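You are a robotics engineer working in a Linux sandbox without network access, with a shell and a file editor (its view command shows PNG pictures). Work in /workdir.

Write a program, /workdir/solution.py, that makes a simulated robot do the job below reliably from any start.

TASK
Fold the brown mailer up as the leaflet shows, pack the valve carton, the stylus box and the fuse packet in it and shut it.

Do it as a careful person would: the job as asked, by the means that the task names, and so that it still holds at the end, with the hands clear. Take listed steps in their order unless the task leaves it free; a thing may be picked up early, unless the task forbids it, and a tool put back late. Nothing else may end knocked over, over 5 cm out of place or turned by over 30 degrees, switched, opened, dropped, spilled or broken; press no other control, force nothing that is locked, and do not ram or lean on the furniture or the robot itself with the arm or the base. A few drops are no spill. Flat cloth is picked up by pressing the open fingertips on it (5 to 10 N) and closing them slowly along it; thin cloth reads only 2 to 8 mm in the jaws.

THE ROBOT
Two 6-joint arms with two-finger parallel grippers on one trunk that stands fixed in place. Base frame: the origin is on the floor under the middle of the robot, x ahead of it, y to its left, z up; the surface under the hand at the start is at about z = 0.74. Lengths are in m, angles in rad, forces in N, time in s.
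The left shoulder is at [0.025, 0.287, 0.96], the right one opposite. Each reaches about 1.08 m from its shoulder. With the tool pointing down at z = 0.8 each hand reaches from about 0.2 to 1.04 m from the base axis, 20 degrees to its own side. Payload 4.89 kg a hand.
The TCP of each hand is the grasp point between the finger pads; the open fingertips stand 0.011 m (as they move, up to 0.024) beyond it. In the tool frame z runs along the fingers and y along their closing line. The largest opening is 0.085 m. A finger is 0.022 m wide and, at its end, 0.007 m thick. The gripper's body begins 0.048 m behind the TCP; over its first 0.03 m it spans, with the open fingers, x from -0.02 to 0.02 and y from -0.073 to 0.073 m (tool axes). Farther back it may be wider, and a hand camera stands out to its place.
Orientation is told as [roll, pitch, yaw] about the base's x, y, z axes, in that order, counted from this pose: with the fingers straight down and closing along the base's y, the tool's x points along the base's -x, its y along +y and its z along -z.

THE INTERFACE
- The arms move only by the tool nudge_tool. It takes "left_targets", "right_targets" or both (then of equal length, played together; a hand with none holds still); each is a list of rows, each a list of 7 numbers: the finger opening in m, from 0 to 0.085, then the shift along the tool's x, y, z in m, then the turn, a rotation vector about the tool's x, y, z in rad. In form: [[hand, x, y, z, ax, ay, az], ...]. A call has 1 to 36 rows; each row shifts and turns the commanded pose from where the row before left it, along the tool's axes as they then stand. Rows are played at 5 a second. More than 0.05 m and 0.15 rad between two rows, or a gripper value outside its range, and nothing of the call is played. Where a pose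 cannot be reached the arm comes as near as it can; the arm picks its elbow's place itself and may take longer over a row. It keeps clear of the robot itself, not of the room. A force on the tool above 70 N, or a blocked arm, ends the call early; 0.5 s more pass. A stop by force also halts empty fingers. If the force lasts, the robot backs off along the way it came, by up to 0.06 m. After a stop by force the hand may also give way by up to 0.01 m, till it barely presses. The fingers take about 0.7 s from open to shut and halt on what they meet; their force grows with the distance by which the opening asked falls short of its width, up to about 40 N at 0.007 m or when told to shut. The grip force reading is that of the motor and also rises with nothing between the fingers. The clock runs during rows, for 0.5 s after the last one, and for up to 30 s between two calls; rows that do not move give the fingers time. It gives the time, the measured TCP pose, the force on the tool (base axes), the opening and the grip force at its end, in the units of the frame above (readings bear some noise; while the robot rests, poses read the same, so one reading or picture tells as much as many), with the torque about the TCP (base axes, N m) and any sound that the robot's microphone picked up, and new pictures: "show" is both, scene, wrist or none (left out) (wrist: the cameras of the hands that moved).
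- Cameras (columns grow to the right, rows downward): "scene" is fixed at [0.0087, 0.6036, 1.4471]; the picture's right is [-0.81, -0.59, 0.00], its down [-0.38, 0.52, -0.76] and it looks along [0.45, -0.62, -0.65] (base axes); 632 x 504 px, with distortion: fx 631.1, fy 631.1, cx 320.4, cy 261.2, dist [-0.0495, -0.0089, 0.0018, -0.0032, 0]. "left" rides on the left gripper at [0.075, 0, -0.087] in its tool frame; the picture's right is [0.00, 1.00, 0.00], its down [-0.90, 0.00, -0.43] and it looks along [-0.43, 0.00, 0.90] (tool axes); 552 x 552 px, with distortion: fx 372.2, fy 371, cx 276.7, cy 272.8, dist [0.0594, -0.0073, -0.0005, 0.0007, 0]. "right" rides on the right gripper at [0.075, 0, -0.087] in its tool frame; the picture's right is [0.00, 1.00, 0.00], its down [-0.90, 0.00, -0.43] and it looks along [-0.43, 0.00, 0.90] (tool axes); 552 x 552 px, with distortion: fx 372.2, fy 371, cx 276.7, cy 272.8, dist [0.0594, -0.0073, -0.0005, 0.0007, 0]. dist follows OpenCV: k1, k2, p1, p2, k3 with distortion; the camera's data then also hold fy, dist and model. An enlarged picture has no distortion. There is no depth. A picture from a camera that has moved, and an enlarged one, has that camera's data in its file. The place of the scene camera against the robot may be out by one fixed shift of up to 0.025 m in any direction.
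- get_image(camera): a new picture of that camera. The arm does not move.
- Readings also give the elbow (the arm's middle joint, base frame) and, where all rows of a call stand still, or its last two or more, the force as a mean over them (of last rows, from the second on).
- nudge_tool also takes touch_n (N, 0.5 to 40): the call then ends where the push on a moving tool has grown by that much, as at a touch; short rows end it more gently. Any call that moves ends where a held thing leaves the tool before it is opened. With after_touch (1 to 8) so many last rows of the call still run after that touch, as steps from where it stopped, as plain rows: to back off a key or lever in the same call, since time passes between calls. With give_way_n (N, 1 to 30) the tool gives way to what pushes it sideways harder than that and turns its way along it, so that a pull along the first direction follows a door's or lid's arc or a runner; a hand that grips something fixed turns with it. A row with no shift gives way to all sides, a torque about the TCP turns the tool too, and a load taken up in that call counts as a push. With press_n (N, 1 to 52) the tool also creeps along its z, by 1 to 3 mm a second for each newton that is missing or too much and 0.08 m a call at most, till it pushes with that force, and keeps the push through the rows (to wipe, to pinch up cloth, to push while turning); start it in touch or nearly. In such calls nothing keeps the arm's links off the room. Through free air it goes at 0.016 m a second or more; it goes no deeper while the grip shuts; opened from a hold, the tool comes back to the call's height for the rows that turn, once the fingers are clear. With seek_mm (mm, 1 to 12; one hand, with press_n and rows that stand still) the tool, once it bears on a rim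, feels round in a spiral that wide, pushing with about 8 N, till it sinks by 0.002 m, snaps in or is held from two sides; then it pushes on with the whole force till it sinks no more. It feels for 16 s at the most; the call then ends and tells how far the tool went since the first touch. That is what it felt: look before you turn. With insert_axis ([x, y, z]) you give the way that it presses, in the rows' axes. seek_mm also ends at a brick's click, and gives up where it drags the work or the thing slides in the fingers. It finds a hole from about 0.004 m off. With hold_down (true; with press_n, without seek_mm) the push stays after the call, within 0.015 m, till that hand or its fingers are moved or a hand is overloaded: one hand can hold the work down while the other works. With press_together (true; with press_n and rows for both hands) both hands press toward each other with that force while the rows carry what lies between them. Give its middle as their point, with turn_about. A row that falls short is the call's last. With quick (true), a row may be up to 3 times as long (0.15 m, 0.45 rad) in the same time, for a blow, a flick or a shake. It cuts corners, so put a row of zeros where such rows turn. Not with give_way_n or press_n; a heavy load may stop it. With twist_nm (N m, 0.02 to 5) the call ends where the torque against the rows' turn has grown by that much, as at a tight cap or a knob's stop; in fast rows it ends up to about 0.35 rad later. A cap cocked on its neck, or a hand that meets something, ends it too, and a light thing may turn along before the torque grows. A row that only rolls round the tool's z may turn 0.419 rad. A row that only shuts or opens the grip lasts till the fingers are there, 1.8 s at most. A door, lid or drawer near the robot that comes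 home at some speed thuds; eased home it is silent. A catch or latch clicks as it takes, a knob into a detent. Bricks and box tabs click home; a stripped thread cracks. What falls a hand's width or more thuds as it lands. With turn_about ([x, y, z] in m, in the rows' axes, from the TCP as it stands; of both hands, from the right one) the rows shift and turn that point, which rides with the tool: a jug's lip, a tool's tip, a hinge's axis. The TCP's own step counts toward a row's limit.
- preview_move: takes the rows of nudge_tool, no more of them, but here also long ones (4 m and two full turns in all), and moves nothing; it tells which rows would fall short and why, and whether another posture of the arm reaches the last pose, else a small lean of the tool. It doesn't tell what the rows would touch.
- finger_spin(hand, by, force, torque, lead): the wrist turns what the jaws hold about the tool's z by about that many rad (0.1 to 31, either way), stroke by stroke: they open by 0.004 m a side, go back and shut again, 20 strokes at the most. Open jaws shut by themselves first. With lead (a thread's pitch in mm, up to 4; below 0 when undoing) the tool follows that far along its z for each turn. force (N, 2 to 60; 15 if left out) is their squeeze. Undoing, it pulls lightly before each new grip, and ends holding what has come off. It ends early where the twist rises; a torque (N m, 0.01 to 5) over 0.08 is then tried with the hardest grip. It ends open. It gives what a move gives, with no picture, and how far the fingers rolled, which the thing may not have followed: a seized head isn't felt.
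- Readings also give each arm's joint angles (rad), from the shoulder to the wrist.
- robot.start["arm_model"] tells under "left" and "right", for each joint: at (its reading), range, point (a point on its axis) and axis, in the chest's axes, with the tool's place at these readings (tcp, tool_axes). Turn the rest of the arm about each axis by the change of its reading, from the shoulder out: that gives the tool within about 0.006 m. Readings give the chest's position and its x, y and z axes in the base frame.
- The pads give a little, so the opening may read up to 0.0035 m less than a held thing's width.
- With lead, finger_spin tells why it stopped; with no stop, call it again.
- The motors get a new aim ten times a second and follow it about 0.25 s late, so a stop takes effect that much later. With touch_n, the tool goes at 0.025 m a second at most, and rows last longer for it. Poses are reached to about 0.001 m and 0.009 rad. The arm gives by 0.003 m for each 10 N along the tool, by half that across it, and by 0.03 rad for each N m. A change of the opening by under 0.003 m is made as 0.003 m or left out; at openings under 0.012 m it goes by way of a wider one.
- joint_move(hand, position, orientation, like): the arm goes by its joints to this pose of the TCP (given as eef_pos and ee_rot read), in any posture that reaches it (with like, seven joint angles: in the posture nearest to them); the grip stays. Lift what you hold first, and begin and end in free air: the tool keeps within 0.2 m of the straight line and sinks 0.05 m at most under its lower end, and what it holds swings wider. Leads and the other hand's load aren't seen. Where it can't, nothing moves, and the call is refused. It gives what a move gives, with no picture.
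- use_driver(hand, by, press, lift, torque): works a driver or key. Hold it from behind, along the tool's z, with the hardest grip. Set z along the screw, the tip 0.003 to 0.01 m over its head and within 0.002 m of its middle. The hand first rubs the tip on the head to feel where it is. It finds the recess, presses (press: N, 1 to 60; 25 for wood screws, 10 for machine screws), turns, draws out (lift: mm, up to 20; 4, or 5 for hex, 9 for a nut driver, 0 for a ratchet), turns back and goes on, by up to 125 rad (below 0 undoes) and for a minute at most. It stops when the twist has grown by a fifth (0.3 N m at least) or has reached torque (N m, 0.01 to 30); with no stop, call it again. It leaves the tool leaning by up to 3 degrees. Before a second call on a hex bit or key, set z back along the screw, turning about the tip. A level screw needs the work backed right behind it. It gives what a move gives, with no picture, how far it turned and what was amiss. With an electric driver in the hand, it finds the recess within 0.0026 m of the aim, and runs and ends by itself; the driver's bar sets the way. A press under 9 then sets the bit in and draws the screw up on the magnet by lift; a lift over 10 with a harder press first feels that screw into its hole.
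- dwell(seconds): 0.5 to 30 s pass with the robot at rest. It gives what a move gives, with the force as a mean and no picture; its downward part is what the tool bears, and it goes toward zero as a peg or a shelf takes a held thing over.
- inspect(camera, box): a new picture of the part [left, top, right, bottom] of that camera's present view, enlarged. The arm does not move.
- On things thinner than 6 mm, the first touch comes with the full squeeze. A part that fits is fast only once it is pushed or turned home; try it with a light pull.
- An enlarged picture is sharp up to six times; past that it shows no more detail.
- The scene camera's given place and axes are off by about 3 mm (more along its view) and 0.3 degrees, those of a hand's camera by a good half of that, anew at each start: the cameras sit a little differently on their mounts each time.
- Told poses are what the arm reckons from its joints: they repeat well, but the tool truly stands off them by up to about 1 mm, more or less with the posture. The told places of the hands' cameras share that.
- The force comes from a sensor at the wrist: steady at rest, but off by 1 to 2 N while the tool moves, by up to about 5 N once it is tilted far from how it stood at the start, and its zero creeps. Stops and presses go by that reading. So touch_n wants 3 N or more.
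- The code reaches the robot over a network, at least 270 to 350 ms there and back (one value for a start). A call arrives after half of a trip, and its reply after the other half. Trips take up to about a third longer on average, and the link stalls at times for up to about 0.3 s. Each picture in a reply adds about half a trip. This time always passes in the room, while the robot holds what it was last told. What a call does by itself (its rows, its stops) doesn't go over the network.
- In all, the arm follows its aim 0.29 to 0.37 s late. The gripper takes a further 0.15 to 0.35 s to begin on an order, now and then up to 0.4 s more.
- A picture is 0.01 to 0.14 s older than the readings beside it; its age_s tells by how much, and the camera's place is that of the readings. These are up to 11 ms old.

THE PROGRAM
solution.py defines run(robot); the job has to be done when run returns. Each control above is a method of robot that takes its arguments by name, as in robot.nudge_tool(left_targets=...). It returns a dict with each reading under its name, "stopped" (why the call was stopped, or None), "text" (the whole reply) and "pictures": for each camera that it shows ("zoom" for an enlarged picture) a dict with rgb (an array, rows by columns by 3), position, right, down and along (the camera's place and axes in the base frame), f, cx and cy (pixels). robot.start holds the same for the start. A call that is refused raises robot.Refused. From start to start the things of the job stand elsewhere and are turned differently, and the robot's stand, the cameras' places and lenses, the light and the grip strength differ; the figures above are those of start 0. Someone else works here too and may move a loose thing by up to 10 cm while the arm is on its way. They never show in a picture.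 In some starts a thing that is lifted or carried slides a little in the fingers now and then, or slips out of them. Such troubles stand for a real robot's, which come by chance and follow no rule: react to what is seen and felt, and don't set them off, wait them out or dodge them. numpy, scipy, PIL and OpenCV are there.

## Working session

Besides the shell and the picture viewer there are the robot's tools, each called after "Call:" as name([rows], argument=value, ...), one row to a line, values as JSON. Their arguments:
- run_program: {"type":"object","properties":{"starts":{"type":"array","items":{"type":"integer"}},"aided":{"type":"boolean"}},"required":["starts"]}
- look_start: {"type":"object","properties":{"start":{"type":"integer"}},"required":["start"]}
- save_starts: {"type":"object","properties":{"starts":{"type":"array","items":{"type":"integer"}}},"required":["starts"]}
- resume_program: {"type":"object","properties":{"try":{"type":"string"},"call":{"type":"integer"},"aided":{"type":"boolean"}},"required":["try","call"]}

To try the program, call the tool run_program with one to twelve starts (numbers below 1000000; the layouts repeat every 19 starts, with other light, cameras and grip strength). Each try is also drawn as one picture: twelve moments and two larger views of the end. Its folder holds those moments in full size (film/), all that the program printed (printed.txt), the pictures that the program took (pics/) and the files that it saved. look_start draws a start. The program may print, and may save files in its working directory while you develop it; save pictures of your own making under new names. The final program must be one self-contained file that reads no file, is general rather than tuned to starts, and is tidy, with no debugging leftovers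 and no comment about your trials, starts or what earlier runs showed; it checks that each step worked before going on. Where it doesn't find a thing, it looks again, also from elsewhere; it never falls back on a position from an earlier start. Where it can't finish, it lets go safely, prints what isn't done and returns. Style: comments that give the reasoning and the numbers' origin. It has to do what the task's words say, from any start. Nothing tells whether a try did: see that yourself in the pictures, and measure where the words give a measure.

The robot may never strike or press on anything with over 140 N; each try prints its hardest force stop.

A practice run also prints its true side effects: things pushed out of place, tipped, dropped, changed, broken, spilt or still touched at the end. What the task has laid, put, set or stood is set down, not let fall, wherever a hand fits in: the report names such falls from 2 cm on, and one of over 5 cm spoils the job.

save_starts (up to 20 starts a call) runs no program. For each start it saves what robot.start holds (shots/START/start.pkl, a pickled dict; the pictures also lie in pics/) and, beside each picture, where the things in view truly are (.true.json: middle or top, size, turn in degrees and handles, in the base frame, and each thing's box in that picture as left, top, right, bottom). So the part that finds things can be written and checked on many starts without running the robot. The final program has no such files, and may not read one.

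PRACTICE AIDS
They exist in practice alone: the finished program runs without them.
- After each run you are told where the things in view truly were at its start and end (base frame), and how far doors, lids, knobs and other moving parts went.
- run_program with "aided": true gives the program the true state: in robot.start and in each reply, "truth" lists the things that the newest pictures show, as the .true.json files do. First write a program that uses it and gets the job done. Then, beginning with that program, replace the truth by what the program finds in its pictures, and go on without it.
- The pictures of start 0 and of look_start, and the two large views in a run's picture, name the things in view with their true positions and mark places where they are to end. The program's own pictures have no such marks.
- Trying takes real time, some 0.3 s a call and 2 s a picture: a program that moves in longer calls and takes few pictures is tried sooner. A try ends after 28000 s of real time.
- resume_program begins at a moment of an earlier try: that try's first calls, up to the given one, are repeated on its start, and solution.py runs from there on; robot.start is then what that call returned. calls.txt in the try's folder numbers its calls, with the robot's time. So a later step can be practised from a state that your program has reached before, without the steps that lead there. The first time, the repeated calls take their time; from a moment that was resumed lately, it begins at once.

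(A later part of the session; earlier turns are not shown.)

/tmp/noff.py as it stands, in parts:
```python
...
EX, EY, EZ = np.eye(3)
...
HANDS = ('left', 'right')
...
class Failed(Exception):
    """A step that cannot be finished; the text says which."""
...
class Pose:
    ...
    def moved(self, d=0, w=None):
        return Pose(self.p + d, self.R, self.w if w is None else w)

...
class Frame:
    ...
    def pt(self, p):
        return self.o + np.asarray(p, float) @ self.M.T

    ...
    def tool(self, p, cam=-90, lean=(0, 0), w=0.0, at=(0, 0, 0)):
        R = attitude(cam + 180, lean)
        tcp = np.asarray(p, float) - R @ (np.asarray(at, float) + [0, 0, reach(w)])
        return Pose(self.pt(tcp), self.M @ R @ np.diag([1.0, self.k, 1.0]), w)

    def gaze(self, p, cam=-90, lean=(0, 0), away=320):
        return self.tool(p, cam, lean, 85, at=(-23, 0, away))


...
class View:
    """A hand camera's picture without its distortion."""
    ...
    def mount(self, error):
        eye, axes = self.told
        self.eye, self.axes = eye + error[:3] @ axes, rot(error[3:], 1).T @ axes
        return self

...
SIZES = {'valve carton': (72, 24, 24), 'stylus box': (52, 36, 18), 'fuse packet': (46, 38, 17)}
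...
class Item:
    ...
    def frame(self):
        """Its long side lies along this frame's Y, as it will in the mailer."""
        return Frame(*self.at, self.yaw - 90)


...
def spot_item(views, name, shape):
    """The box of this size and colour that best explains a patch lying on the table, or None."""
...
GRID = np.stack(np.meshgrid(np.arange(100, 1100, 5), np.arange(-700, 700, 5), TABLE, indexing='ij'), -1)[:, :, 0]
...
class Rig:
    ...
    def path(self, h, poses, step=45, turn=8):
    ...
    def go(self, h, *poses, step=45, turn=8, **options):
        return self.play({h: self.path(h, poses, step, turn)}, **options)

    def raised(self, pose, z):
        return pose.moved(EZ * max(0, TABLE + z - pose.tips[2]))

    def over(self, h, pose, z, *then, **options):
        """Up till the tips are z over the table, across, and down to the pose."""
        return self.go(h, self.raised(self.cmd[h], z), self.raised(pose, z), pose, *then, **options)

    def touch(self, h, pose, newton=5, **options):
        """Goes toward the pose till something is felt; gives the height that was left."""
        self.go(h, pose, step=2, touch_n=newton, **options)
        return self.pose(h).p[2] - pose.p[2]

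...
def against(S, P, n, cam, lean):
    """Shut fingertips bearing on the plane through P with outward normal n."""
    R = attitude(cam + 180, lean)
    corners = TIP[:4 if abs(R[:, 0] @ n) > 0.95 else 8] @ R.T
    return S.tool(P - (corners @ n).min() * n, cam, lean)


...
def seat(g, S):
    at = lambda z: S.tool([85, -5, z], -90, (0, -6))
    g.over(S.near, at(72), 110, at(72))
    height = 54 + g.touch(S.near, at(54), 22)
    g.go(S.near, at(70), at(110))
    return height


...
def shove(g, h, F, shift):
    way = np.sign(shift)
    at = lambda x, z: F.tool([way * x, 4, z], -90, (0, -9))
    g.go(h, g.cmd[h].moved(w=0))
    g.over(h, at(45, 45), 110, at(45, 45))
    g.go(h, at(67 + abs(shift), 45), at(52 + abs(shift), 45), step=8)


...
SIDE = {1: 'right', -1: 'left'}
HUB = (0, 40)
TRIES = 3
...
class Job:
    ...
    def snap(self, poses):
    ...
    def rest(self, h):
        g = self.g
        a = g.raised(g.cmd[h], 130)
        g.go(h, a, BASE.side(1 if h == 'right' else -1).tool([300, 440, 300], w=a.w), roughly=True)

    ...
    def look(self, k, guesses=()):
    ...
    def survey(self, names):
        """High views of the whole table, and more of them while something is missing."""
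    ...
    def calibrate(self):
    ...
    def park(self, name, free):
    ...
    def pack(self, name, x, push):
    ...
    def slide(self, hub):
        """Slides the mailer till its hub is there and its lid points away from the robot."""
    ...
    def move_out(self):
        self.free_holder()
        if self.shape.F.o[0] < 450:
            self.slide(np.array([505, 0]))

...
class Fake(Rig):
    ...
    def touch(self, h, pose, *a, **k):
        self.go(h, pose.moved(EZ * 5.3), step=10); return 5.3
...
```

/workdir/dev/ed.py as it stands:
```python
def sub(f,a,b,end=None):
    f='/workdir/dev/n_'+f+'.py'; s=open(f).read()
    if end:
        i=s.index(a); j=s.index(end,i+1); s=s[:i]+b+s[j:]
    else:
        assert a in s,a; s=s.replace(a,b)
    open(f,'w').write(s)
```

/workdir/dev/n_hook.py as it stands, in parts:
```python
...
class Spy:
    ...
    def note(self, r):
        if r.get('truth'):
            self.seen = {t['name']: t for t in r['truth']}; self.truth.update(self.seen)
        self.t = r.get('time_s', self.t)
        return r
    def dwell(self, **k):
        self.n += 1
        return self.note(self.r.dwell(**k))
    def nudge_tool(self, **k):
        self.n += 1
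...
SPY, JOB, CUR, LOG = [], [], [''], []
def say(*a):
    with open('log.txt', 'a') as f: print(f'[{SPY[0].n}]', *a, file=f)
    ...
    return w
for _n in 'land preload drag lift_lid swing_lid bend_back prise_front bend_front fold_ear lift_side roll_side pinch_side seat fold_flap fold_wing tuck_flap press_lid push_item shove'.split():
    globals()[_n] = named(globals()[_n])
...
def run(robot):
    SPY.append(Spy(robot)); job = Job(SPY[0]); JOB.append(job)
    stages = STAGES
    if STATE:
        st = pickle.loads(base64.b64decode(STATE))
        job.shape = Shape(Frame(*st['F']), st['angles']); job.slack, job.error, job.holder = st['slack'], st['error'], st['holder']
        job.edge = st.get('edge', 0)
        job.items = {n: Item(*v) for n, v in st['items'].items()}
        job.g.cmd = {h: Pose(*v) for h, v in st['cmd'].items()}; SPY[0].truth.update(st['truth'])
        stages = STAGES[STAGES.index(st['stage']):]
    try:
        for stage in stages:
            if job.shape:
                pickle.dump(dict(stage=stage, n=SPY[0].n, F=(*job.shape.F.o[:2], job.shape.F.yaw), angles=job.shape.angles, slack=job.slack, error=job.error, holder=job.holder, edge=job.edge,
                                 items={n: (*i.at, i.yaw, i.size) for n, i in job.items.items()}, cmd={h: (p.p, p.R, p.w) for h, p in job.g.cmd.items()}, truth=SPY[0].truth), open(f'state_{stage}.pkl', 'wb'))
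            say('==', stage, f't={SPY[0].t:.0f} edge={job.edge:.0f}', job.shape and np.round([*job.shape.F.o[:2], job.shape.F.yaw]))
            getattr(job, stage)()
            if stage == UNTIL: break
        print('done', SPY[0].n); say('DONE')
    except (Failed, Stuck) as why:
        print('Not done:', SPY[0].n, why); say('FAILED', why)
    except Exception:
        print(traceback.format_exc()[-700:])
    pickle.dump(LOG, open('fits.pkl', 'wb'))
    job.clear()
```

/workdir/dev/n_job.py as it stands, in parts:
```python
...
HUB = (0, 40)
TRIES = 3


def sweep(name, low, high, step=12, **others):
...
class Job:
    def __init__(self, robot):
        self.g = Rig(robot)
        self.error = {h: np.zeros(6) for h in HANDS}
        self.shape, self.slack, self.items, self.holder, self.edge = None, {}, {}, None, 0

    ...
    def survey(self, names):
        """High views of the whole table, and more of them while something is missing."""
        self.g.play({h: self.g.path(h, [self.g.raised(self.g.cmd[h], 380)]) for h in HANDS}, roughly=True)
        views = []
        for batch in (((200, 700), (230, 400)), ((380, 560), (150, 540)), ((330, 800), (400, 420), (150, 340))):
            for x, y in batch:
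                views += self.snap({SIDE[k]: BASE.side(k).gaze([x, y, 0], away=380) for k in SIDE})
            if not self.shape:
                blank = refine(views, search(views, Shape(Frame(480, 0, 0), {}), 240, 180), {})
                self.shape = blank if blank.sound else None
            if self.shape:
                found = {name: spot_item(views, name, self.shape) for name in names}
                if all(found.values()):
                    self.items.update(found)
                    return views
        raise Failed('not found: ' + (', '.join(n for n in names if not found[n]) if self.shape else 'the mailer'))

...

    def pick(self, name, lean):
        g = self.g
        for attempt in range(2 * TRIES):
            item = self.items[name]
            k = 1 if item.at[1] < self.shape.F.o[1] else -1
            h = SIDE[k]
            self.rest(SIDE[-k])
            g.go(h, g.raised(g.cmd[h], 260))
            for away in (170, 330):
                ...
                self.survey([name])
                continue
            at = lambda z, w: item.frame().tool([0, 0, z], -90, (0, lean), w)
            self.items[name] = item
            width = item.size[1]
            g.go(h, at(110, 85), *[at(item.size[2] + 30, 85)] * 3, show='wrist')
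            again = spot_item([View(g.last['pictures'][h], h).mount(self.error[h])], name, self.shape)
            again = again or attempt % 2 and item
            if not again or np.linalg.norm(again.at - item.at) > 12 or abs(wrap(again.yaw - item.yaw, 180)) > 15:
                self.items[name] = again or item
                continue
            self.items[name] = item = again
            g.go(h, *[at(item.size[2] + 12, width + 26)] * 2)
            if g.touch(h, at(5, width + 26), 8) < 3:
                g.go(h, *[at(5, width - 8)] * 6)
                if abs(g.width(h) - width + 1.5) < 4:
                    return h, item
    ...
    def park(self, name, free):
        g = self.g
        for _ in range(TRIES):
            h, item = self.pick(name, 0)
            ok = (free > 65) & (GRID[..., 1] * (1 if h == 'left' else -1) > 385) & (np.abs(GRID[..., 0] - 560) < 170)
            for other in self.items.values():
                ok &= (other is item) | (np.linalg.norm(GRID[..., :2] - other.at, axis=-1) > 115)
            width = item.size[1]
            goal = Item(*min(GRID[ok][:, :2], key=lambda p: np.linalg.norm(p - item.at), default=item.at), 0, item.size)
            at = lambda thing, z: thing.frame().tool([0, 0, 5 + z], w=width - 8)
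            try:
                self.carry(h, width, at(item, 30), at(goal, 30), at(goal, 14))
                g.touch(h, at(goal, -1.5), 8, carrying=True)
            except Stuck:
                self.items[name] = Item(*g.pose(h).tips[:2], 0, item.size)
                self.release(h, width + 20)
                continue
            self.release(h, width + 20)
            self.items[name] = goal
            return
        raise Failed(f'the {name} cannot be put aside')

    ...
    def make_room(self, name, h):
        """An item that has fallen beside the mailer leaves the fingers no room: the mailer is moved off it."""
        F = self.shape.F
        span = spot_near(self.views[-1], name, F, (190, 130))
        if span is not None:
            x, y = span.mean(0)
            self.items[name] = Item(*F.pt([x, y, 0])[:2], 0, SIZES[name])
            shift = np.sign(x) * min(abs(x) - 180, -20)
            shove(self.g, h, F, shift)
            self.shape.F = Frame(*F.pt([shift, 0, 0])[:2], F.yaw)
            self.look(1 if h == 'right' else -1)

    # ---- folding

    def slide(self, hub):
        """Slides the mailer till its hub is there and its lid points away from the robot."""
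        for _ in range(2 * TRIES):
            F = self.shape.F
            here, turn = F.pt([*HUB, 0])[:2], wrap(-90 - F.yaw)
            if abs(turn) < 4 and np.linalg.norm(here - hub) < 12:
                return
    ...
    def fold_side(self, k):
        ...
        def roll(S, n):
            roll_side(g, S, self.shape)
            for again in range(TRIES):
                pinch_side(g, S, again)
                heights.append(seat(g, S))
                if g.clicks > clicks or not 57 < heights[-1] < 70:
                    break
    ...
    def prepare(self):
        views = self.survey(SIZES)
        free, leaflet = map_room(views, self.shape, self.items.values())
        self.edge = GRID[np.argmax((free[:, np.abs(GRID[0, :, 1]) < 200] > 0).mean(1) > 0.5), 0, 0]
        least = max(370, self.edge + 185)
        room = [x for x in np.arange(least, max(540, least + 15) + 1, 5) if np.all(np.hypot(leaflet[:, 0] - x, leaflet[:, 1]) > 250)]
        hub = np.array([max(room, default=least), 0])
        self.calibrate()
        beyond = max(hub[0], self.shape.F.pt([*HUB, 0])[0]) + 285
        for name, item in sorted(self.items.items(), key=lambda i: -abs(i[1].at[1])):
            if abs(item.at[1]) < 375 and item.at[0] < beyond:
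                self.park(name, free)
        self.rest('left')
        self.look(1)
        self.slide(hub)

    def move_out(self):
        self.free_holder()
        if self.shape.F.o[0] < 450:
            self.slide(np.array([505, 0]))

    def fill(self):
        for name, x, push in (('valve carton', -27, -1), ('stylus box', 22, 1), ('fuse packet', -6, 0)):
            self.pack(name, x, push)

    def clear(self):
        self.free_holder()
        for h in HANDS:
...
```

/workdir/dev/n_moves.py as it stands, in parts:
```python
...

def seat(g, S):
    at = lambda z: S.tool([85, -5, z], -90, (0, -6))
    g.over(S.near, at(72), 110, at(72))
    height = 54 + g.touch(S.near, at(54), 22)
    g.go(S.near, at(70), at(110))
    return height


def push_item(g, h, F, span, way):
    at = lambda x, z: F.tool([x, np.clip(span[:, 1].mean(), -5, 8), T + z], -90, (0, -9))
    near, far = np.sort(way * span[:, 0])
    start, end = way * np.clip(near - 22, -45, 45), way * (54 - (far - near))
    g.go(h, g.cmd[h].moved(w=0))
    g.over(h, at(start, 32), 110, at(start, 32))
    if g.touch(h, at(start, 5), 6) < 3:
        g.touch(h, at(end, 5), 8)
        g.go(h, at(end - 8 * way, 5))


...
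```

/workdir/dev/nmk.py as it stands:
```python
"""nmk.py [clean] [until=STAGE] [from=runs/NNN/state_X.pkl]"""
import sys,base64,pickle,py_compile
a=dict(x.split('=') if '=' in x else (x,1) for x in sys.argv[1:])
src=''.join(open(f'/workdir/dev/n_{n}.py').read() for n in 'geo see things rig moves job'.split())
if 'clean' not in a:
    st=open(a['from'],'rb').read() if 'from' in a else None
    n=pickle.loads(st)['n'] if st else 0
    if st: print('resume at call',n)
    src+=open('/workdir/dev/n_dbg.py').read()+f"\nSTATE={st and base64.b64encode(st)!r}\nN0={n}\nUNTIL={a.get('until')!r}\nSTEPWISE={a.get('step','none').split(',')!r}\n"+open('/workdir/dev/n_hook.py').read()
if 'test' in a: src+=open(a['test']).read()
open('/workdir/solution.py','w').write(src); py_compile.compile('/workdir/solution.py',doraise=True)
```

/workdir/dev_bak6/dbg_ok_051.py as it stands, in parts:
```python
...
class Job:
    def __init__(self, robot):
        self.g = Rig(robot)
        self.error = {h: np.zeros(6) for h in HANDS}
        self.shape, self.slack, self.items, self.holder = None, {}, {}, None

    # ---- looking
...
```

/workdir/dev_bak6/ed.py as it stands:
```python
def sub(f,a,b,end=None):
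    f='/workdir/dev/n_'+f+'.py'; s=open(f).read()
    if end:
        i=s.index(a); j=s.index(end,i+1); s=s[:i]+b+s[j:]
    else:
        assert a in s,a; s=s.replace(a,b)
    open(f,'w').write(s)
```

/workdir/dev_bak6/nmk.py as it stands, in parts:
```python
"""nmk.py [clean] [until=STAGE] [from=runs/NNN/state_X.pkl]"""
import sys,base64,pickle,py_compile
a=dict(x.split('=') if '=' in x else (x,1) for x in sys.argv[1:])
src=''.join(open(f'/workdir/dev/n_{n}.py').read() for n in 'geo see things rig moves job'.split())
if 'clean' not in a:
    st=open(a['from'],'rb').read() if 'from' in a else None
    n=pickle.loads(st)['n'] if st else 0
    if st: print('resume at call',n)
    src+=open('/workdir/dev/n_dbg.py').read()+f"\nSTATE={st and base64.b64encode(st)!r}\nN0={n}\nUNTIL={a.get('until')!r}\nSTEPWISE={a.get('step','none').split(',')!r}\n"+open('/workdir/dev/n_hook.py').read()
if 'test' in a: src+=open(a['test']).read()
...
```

Call:
resume_program(try="059_start58", call=265, aided=true)

```text
start 58: the program ran to its end; ended at 988 s after 12 calls; force stops 0; side effects: none; picture: runs/060_start58/film.png
truly, at the start (base frame, m): brown mailer middle [0.532, -0.033, 0.741], turned 54.0 degrees; valve carton middle [0.517, 0.278, 0.752], turned -11.0 degrees; brown mailer inside top [0.528, -0.031, 0.743], turned 54.0 degrees; stylus box middle [0.543, -0.278, 0.749], turned -18.0 degrees; fuse packet middle [0.673, -0.171, 0.748], turned 22.0 degrees; brown mailer right inner wall middle [0.638, 0.114, 0.741], turned to -0.0 degrees (shut 90.0, open 0.0); brown mailer right back ear middle [0.531, 0.1, 0.741], turned to 0.0 degrees (shut 90.0, open 0.0); brown mailer right lid wing middle [0.46, 0.14, 0.741], turned to 0.0 degrees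 (shut 90.0, open 0.0); brown mailer right wall top middle [0.62, 0.088, 0.741], turned to -0.0 degrees (shut 90.0, open 0.0); brown mailer right outer wall middle [0.601, 0.062, 0.741], turned to -0.0 degrees (shut 90.0, open 0.0); brown mailer right front ear middle [0.659, 0.007, 0.741], turned to -0.0 degrees (shut 90.0, open 0.0); brown mailer back wall middle [0.466, 0.014, 0.741], turned to -0.0 degrees (shut 90.0, open 0.0); brown mailer lid middle [0.402, 0.061, 0.741], turned to -0.0 degrees (shut 90.0, open 0.0); brown mailer tuck flap middle [0.342, 0.105, 0.741], turned to -0.0 degrees (shut 90.0, open 0.0); brown mailer left front ear middle [0.533, -0.166, 0.741], turned to -0.0 degrees (shut 90.0, open 0.0); brown mailer front wall middle [0.596, -0.08, 0.741], turned to 0.0 degrees (shut 90.0, open 0.0)
truly, at the end (base frame, m): brown mailer middle [0.488, -0.009, 0.741], turned -86.0 degrees; valve carton middle [0.52, 0.39, 0.752], turned 0.0 degrees; brown mailer inside top [0.492, -0.008, 0.743], turned -86.0 degrees; stylus box middle [0.542, -0.39, 0.749], turned 0.0 degrees; fuse packet middle [0.671, -0.39, 0.748], turned 0.0 degrees; brown mailer right lid wing middle [0.546, -0.103, 0.85], turned to 0.9 degrees (shut 90.0, open 0.0); brown mailer left lid wing middle [0.531, 0.093, 0.85], turned to 0.0 degrees (shut 90.0, open 0.0); brown mailer right wall top middle [0.494, -0.094, 0.799], turned to 94.6 degrees (shut 90.0, open 0.0); brown mailer tuck flap middle [0.538, -0.005, 0.925], turned to 0.1 degrees (shut 90.0, open 0.0); brown mailer left wall top middle [0.482, 0.076, 0.799], turned to 91.7 degrees (shut 90.0, open 0.0); brown mailer right front ear middle [0.465, -0.096, 0.769], turned to 89.4 degrees (shut 90.0, open 0.0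); brown mailer right outer wall middle [0.495, -0.097, 0.771], turned to 89.5 degrees (shut 90.0, open 0.0); brown mailer right inner wall middle [0.494, -0.09, 0.771], turned to 84.6 degrees (shut 90.0, open 0.0); brown mailer left outer wall middle [0.481, 0.08, 0.771], turned to 89.5 degrees (shut 90.0, open 0.0); brown mailer right back ear middle [0.523, -0.091, 0.769], turned to 89.4 degrees (shut 90.0, open 0.0); brown mailer lid middle [0.539, -0.005, 0.849], turned to 0.1 degrees (shut 90.0, open 0.0)
truly, parts that move: brown mailer right inner wall turns from 90 (shut) to 0 (open) degrees: -0 at the start, -0.1 to 110.3 on the way, 84.6 at the end; brown mailer right back ear turns from 90 (shut) to 0 (open) degrees: 0 at the start, -38.2 to 158.7 on the way, 89.4 at the end; brown mailer right lid wing turns from 90 (shut) to 0 (open) degrees: 0 at the start, 0 to 1.5 on the way, 0.9 at the end; brown mailer right wall top turns from 90 (shut) to 0 (open) degrees: -0 at the start, -0 to 98.2 on the way, 94.6 at the end; brown mailer right outer wall turns from 90 (shut) to 0 (open) degrees: -0 at the start, -0 to 90.5 on the way, 89.5 at the end; brown mailer right front ear turns from 90 (shut) to 0 (open) degrees: -0 at the start, -22.2 to 160.8 on the way, 89.4 at the end; brown mailer back wall turns from 90 (shut) to 0 (open) degrees: -0 at the start, -0 to 150.5 on the way, 90.3 at the end; brown mailer lid turns from 90 (shut) to 0 (open) degrees: -0 at the start, -0 to 11.1 on the way, 0.1 at the end
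done 273
```

```bash
cd /workdir; cat runs/060_start58/log.txt; sed -E 's/L[a-z]+=-?[0-9]+ //g' runs/060_start58/trace.txt | cut -c1-130; grep -E "^\[(6[0-9]|7[0-9])\]" runs/059_start58/log.txt | cut -c1-120
```

```text
[193] == sides t=960 edge=295 [487.  -8. -86.]
[272]   SOUND heard: click
[273]   seat 60.6 
[273] clicks 1
[273] DONE
[266] pinch_side r [84.5, -3.1, 129.5] F[0 0 0] w60 Rin=108 Rout=90 Rtop=70 b=90 f=89 |-1.4,-3.0,+0.4
[267] pinch_side r [86.3, -3.5, 42.5] F[4 0 1] w9 Rbe=90 Rfe=90 Rin=110 Rout=90 Rtop=70 b=90 f=89 |-1.4,-3.1,+0.3
[268] pinch_side r [86.2, -3.5, 42.5] F[7 0 5] w9 Rbe=90 Rfe=90 Rin=110 Rout=90 Rtop=70 b=90 f=89 |-1.3,-3.1,+0.3
[269] pinch_side r [86.1, -3.5, 42.4] F[ 7 -4 13] w9 Rbe=90 Rfe=90 Rin=109 Rout=90 Rtop=71 b=90 f=89 |-1.3,-3.1,+0.4
[270] pinch_side r [84.9, -3.5, 143.8] F[0 0 0] w30 Rin=103 Rtop=76 b=90 f=89 |-1.3,-3.4,+0.4
[271] seat r [84.3, -7.8, 96.3] F[0 0 1] w0 Rin=103 Rout=90 Rtop=76 b=90 f=89 |-1.3,-3.4,+0.4
[272] seat r [83.6, -8.0, 84.7] F[ 0 -4 16] w0 Rfe=89 Rin=85 Rout=90 Rtop=95 b=90 f=89 |-1.6,-3.4,+0.4
[273] seat r [84.0, -7.6, 133.7] F[0 0 0] w0 Rin=85 Rtop=95 b=90 f=89 |-1.4,-3.5,+0.4
[274] seat l [-26.3, -3.0, 36.9] F[ 0  0 -1] w0 Rin=85 Rtop=95 b=90 f=89 |-1.2,-2.6,+0.3
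[275] seat l [-26.6, -3.7, 153.7] F[ 0  0 -1] w0 Rbe=89 Rfe=89 Rin=85 Rout=90 Rtop=95 |-1.1,-2.7,+0.1
[276] seat l [-311.0, -21.4, 323.8] F[ 0 -1  0] w0 Rbe=89 Rfe=89 Rin=85 Rout=90 Rtop=95 b=90 f=89 |-1.1,-2.7,+0.3
[277] seat r [287.0, -67.8, 323.9] F[0 0 0] w0 Rbe=89 Rfe=89 Rin=85 Rout=90 Rtop=95 |-1.1,-2.7,+0.1
[67] drag        r err -65.2,-0.5,-17.4 48/275 UNSOUND moved -6,-22,31
[68] -           r err -65.3,-0.7,-17.3 106/537 UNSOUND moved -6,-22,31
[69] -           r err -2.9,-0.4,+0.2 939/14 moved 35,25,48
[76] drag        r err -1.4,-2.2,+0.1 317/7 moved 16,16,9
```

```bash
cd /workdir; cat > /tmp/e.py <<'E'
import sys; sys.path.insert(0,'/workdir/dev')
from ed import sub
sub('moves',"def seat(g, S):","def seat(g, S, newton):")
sub('moves',"g.touch(S.near, at(54), 22)","g.touch(S.near, at(54), newton)")
sub('job',"heights.append(seat(g, S))","heights.append(seat(g, S, 22 + 5 * again))")
sub('moves',"def push_item(",'''def rake(g, S, distance):
    at = lambda x, z: against(S, np.array([x, 0, z]), EZ, 0, (-35, 0))
    g.go(S.near, g.cmd[S.near].moved(w=0))
    g.over(S.near, at(55, 35), 110, at(55, 35))
    if g.touch(S.near, at(55, 4), 6) < 3:
        g.go(S.near, at(25 - distance, 4), at(35 - distance, 4), step=10)


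def push_item(''')
sub('job',"self.shape, self.slack, self.items, self.holder, self.edge = None, {}, {}, None, 0","self.shape, self.slack, self.items, self.holder = None, {}, {}, None\n        self.edge = self.wall = self.hub = None")
sub('job',"((380, 560), (150, 540)), ((330, 800), (400, 420), (150, 340))","((340, 560), (150, 540)), ((330, 800), (340, 420), (150, 340))")
sub('job',"""    def pick(self, name, lean):""","""    def locate(self, name):
        \"\"\"The hand on the item's side looks at it from above; gives that hand.\"\"\"
        g = self.g
        for _ in range(TRIES):
            x, y = self.items[name].at
            k = 1 if y < self.shape.F.o[1] else -1
            h, S = SIDE[k], Frame(x, max(y, self.wall + WRIST), -90)
            self.rest(SIDE[-k])
            g.go(h, g.raised(g.cmd[h], 260))
            for away in (170, 330):
                item = spot_item(self.snap({h: S.gaze([0, 10, 0], away=away)}), name, self.shape)
                if item:
                    self.items[name] = item
                    return h
            self.survey([name])
        raise Failed(f'the {name} cannot be made out')

    def pick(self, name, lean):
        g = self.g
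        for attempt in range(2 * TRIES):
            h, item = self.locate(name), self.items[name]
            if item.at[1] < self.wall + WRIST - 10:
                rake(g, Frame(*item.at, -90), self.wall + WRIST + 30 - item.at[1])
                item.at[1] = self.wall + WRIST + 30
                continue
            at = lambda z, w: item.frame().tool([0, 0, z], -90, (0, lean), w)
            width = item.size[1]
            g.go(h, at(110, 85), *[at(item.size[2] + 30, 85)] * 3, show='wrist')
            again = spot_item([View(g.last['pictures'][h], h).mount(self.error[h])], name, self.shape)
            again = again or attempt % 2 and item
""","            if not again or np.linalg")
sub('job',"TRIES = 3\n","TRIES = 3\nWRIST = 190\n")
sub('job',"ok = (free > 65) & (GRID[..., 1] * (1 if h == 'left' else -1) > 385) & (np.abs(GRID[..., 0] - 560) < 170)",
 "ok = (free > 65) & ((GRID[..., 1] - self.hub[1]) * (1 if h == 'left' else -1) > 385) & (GRID[..., 1] >= self.wall + WRIST)\n            ok &= (GRID[..., 0] > 390) & (GRID[..., 0] < 780)")
sub('job',"axis=-1) > 115)","axis=-1) > 100)")
sub('job',"""        least = max(370, self.edge + 185)
""","""        self.wall = GRID[0, np.argmax((free[np.abs(GRID[:, 0, 0] - 600) < 150] > 0).mean(0) > 0.3), 1]
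        least, y = max(370, self.edge + 185), max(0, self.wall + 390 + WRIST)
        room = [x for x in np.arange(least, max(540, least + 15) + 1, 5) if np.all(np.hypot(leaflet[:, 0] - x, leaflet[:, 1] - y) > 250)]
        self.hub = np.array([max(room, default=least), y])
        self.calibrate()
        beyond = max(self.hub[0], self.shape.F.pt([*HUB, 0])[0]) + 285
        for name, item in sorted(self.items.items(), key=lambda i: -abs(i[1].at[1])):
            if abs(item.at[1] - y) < 375 and item.at[0] < beyond:
                self.park(name, free)
        self.rest('left')
        self.look(1)
        self.slide(self.hub)

""","    def move_out(self):")
sub('job',"self.slide(np.array([505, 0]))","self.slide(np.array([505, self.hub[1]]))")
sub('job',"""            self.pack(name, x, push)
""","""            self.pack(name, x, push)
        if self.shape.F.o[1] < self.hub[1] - 30:
            self.shift('left', self.shape.F.o[1] - self.hub[1])
""")
sub('job',"""            shift = np.sign(x) * min(abs(x) - 180, -20)
""","""            self.shift(h, np.sign(x) * min(abs(x) - 180, -20))

    def shift(self, h, x):
        F = self.shape.F
        self.rest('left' if h == 'right' else 'right')
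        shove(self.g, h, F, x)
        self.shape.F = Frame(*F.pt([x, 0, 0])[:2], F.yaw)
        self.look(1 if h == 'right' else -1)

""","    # ---- folding")
sub('hook',"push_item shove","push_item shove rake")
sub('hook',"job.edge = st.get('edge', 0)","job.edge, job.wall, job.hub = st.get('edge', 0), st.get('wall', -585), st.get('hub', np.array([500, 0]))")
sub('hook',"edge=job.edge,\n","edge=job.edge, wall=job.wall, hub=job.hub,\n")
sub('hook',"edge={job.edge:.0f}'","edge={job.edge} wall={job.wall}'")
sub('hook',"            self.seen = {t['name']: t for t in r['truth']}; self.truth.update(self.seen)\n","""            self.seen = {t['name']: t for t in r['truth']}
            for nm in list(SIZES) + ['mailer leaflet']:
                a, b = self.truth.get(nm), self.seen.get(nm)
                if a and b and SPY and np.linalg.norm(np.subtract(a['centre'], b['centre'])) > 0.008 and all(np.linalg.norm(np.subtract(r[h + '_eef_pos'], b['centre'])) > 0.07 for h in HANDS) and abs(b['centre'][1]) > 0.1:
                    say('  JUMP', nm[:5], a['centre'], b['centre'])
            self.truth.update(self.seen)
""")
E
python /tmp/e.py; cat > dev/t_rake.py <<'E'

def _fill(self):
    self.wall = -500
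    for name, x, push in (('stylus box', 22, 1), ('fuse packet', -6, 0)):
        self.pack(name, x, push)
    self.shift('left', 60); say('at', self.shape.F.o)
    self.shift('left', self.shape.F.o[1] - self.hub[1]); say('at', self.shape.F.o)
Job.fill = _fill
E
python dev/nmk.py from=runs/059_start59/state_fill.pkl until=fill test=dev/t_rake.py
```

```text
resume at call 241
```

Call:
resume_program(try="059_start59", call=241, aided=true)

```text
start 59: the program ran to its end; ended at 1067 s after 61 calls; force stops 0; side effects: none; picture: runs/061_start59/film.png
truly, at the start (base frame, m): brown mailer middle [0.479, -0.013, 0.741], turned -82.0 degrees; valve carton middle [0.555, 0.313, 0.752], turned 87.0 degrees; brown mailer inside top [0.483, -0.012, 0.743], turned -82.0 degrees; brown mailer left lid wing middle [0.623, 0.108, 0.741], turned to 0.0 degrees (shut 90.0, open 0.0); brown mailer left back ear middle [0.542, 0.105, 0.741], turned to 0.0 degrees (shut 90.0, open 0.0); brown mailer left wall top middle [0.457, 0.136, 0.741], turned to -0.0 degrees (shut 90.0, open 0.0); brown mailer left inner wall middle [0.453, 0.167, 0.741], turned to -0.0 degrees (shut 90.0, open 0.0); brown mailer left outer wall middle [0.462, 0.104, 0.741], turned to -0.0 degrees (shut 90.0, open 0.0); brown mailer lid middle [0.637, 0.011, 0.741], turned to -0.0 degrees (shut 90.0, open 0.0); brown mailer back wall middle [0.559, -0.001, 0.741], turned to -0.0 degrees (shut 90.0, open 0.0); brown mailer tuck flap middle [0.711, 0.022, 0.741], turned to -0.0 degrees (shut 90.0, open 0.0); mailer leaflet middle [0.87, 0.113, 0.873], turned -100.0 degrees; brown mailer left front ear middle [0.385, 0.082, 0.741], turned to -0.0 degrees (shut 90.0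, open 0.0); brown mailer right lid wing middle [0.652, -0.086, 0.741], turned to 0.0 degrees (shut 90.0, open 0.0); brown mailer front wall middle [0.4, -0.025, 0.741], turned to 0.0 degrees (shut 90.0, open 0.0); brown mailer right back ear middle [0.573, -0.107, 0.741], turned to 0.0 degrees (shut 90.0, open 0.0)
truly, at the end (base frame, m): brown mailer middle [0.475, -0.004, 0.741], turned -85.0 degrees; valve carton middle [0.555, 0.39, 0.752], turned 0.0 degrees; brown mailer inside top [0.479, -0.004, 0.743], turned -85.0 degrees; stylus box middle [0.483, -0.053, 0.752], turned -176.0 degrees; fuse packet middle [0.48, 0.002, 0.751], turned 5.0 degrees; brown mailer left lid wing middle [0.518, 0.098, 0.85], turned to 0.0 degrees (shut 90.0, open 0.0); brown mailer right lid wing middle [0.535, -0.097, 0.85], turned to 0.9 degrees (shut 90.0, open 0.0); brown mailer right wall top middle [0.482, -0.089, 0.799], turned to 94.1 degrees (shut 90.0, open 0.0); brown mailer left wall top middle [0.467, 0.081, 0.799], turned to 93.0 degrees (shut 90.0, open 0.0); brown mailer tuck flap middle [0.527, 0.001, 0.925], turned to 0.2 degrees (shut 90.0, open 0.0); brown mailer right front ear middle [0.453, -0.091, 0.769], turned to 89.4 degrees (shut 90.0, open 0.0); brown mailer right outer wall middle [0.482, -0.092, 0.771], turned to 89.5 degrees (shut 90.0, open 0.0); brown mailer left outer wall middle [0.467, 0.084, 0.771], turned to 89.5 degrees (shut 90.0, open 0.0); brown mailer right inner wall middle [0.482, -0.085, 0.771], turned to 85.2 degrees (shut 90.0, open 0.0); brown mailer left inner wall middle [0.468, 0.077, 0.771], turned to 86.3 degrees (shut 90.0, open 0.0); brown mailer right back ear middle [0.511, -0.086, 0.769], turned to 89.4 degrees (shut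 90.0, open 0.0)
truly, parts that move: brown mailer left lid wing turns from 90 (shut) to 0 (open) degrees: 0 at the start, 0 to 0 on the way, 0 at the end; brown mailer left back ear turns from 90 (shut) to 0 (open) degrees: 0 at the start, -31.8 to 161.7 on the way, 89.4 at the end; brown mailer left wall top turns from 90 (shut) to 0 (open) degrees: -0 at the start, -1 to 98.5 on the way, 93 at the end; brown mailer left inner wall turns from 90 (shut) to 0 (open) degrees: -0 at the start, -0 to 108.2 on the way, 86.3 at the end; brown mailer left outer wall turns from 90 (shut) to 0 (open) degrees: -0 at the start, -0.7 to 90.5 on the way, 89.5 at the end; brown mailer lid turns from 90 (shut) to 0 (open) degrees: -0 at the start, -0 to 11 on the way, 0.2 at the end; brown mailer back wall turns from 90 (shut) to 0 (open) degrees: -0 at the start, -0 to 149 on the way, 89.4 at the end; brown mailer tuck flap turns from 90 (shut) to 0 (open) degrees: -0 at the start, -4.3 to 0.4 on the way, 0.2 at the end
done 300
```

```bash
cd /workdir; cut -c1-130 runs/061_start59/log.txt; grep rake runs/061_start59/trace.txt | cut -c1-70
```

```text
[241] == fill t=875 edge=295.0 wall=-585 [475.  -1. -85.]
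[261] rake        r err -2.2,-1.3,+0.1 304/21 Rtop=90(94) Rin=90(85)
[262]   packed stylu [  6.  40. -19.  30.] (array([26.,  6., 12.]), 0, 0)
[268] push_item   r err -2.4,-1.4,+0.1 291/20 Rtop=90(94) Rin=90(85)
[269]   packed stylu [ 31.  65. -20.  29.] (array([52.,  6., 12.]), -1, 0)
[289] rake        r err -2.3,-1.7,+0.1 289/18 Rtop=90(94) Rin=90(85)
[290]   packed fuse  [-26.  11. -15.  29.] (array([-3.,  8., 11.]), 0, 0)
[295] shove       l err +1.0,+1.2,+0.2 253/48 Rtop=90(94) Rin=90(85)
[295] at [480.24987168 -57.20489483 740.        ]
[300] shove       l err +0.5,+0.8,-0.4 295/61 Rtop=90(94) moved 4,0,0
[300] at [475.84787686  -4.32100458 740.        ]
[300] DONE
[245] rake r [311.3, 13.1, 179.5] F[ 0 -1  0] w0 Lout=90 Ltop=93 Rbe=8
[246] rake r [431.5, 18.1, 60.5] F[-1  1 -1] w0 Lbe=89 Lfe=89 Lin=86 L
[247] rake r [432.1, 18.4, 29.2] F[0 1 0] w0 Lbe=89 Lfe=89 Lin=86 Lout
[248] rake r [304.3, 28.2, 29.1] F[-1  0 -1] w0 Lout=90 Ltop=93 Rbe=89
[249] rake l [-302.9, -9.5, 324.5] F[0 0 1] w0 Lout=90 Ltop=93 Rbe=89 
[250] rake r [303.6, 28.1, 279.2] F[-1  1 -1] w0 Lfe=89 Lin=86 Lout=90
[251] rake r [281.7, 17.5, 180.1] F[0 0 0] w85 Lout=90 Ltop=93 Rbe=89 
[252] rake r [273.6, 31.2, 57.7] F[0 0 0] w85 Lbe=89 Lin=86 Ltop=93 Rb
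[253] rake r [273.7, 29.1, 47.9] F[0 0 0] w62 Lbe=89 Lin=86 Ltop=93 Rb
[254] rake r [273.6, 29.9, 22.5] F[ 0 -1  0] w62 Lbe=89 Lin=86 Ltop=93
[255] rake r [273.8, 29.0, 27.7] F[-1 -1  0] w35 Lbe=89 Lin=86 Ltop=93
[256] rake r [151.1, -6.8, 57.0] F[0 0 0] w35 Lbe=89 Lfe=89 Lin=86 Lto
[257] rake r [23.6, 2.3, 98.3] F[0 0 0] w35 Lbe=89 Lin=86 Lout=90 Ltop
[258] rake r [23.8, 2.1, 30.5] F[ 0 -1  3] w35 Lbe=89 Lfe=89 Lin=86 Lo
[259] rake r [24.4, 4.4, 29.7] F[ 0 -1  0] w42 Lbe=89 Lfe=89 Lin=86 Lo
[260] rake r [25.2, 3.7, 60.4] F[0 0 0] w42 Lbe=89 Lfe=89 Lin=86 Lout=
[261] rake r [152.6, -23.3, 356.4] F[-1 -1  1] w85 Lout=90 Ltop=93 Rbe
[273] rake r [304.5, -103.9, 181.7] F[-1 -1  0] w0 Lfe=89 Lin=86 Lout=
[274] rake r [425.2, -98.1, 61.7] F[0 1 0] w0 Lbe=89 Lfe=89 Lin=86 Lou
[275] rake r [425.2, -98.1, 30.3] F[ 0  1 -1] w0 Lbe=89 Lfe=89 Lin=86 
[276] rake r [297.0, -88.6, 31.0] F[-1  1 -1] w0 Lfe=89 Lout=90 Ltop=9
[277] rake l [-300.9, -11.6, 324.4] F[0 0 1] w0 Lfe=89 Lout=90 Ltop=93
[278] rake r [296.5, -89.3, 280.6] F[-1  1 -1] w0 Lbe=89 Lfe=89 Lin=86
[279] rake r [274.5, -99.9, 181.8] F[-1 -1  0] w85 Lout=90 Ltop=93 Rbe
[280] rake r [266.9, -88.7, 58.4] F[0 0 0] w85 Lfe=89 Lin=86 Ltop=93 R
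[281] rake r [267.2, -89.4, 48.2] F[-1  0  0] w64 Lfe=89 Lin=86 Ltop=9
[282] rake r [267.2, -89.1, 23.5] F[0 0 1] w64 Lfe=89 Lin=86 Ltop=93 R
[283] rake r [267.5, -90.3, 28.6] F[0 0 0] w38 Lfe=89 Lin=86 Ltop=93 R
[284] rake r [151.3, -5.4, 58.4] F[ 0 -1 -1] w38 Lbe=89 Lfe=89 Lin=86 
[285] rake r [-4.9, 2.3, 100.2] F[0 0 0] w38 Lbe=89 Lfe=89 Lin=86 Lout
[286] rake r [-4.9, 2.9, 31.4] F[0 0 2] w38 Lbe=89 Lfe=89 Lin=86 Lout=
[287] rake r [-3.5, 5.6, 32.8] F[ 0 -1  0] w44 Lbe=89 Lfe=89 Lin=86 Lo
[288] rake r [-3.3, 5.6, 63.4] F[0 0 0] w44 Lbe=89 Lfe=89 Lin=86 Lout=
[289] rake r [153.2, -22.5, 358.7] F[-1 -1  1] w85 Ltop=93 Rbe=89 Rfe=
```

```bash
cd /workdir; ls dev; wc -l dev/n_*.py; cat dev/nmk.py
```

```text
aid.py
base.py
box.py
cam.py
coll.py
collmm.py
dbg_ok_051.py
e1.py
e2.py
e3.py
e4.py
e5.py
ed.py
f1.py
f2.py
f3.py
g1.py
g2.py
g3.py
g4.py
h1.py
h2.py
h3.py
i1.py
i2.py
i3.py
i4.py
j1.py
j2.py
j3.py
j4.py
j5.py
k1.py
k2.py
k3.py
lay.py
lib.py
lib_old.py
m1.py
mech_ok_041.py
mk.sh
model.py
n_dbg.py
n_geo.py
n_hook.py
n_job.py
n_moves.py
n_rig.py
n_see.py
n_things.py
nmk.py
noff.sh
o1.py
off.sh
p1.py
panels.py
rig.py
sum.py
t1.py
t_flush.py
t_pinch.py
t_rake.py
tile.py
   44 dev/n_dbg.py
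  136 dev/n_geo.py
  136 dev/n_hook.py
  430 dev/n_job.py
  285 dev/n_moves.py
  110 dev/n_rig.py
  176 dev/n_see.py
  112 dev/n_things.py
 1429 total
"""nmk.py [clean] [until=STAGE] [from=runs/NNN/state_X.pkl]"""
import sys,base64,pickle,py_compile
a=dict(x.split('=') if '=' in x else (x,1) for x in sys.argv[1:])
src=''.join(open(f'/workdir/dev/n_{n}.py').read() for n in 'geo see things rig moves job'.split())
if 'clean' not in a:
    st=open(a['from'],'rb').read() if 'from' in a else None
    n=pickle.loads(st)['n'] if st else 0
    if st: print('resume at call',n)
    src+=open('/workdir/dev/n_dbg.py').read()+f"\nSTATE={st and base64.b64encode(st)!r}\nN0={n}\nUNTIL={a.get('until')!r}\nSTEPWISE={a.get('step','none').split(',')!r}\n"+open('/workdir/dev/n_hook.py').read()
if 'test' in a: src+=open(a['test']).read()
open('/workdir/solution.py','w').write(src); py_compile.compile('/workdir/solution.py',doraise=True)
```

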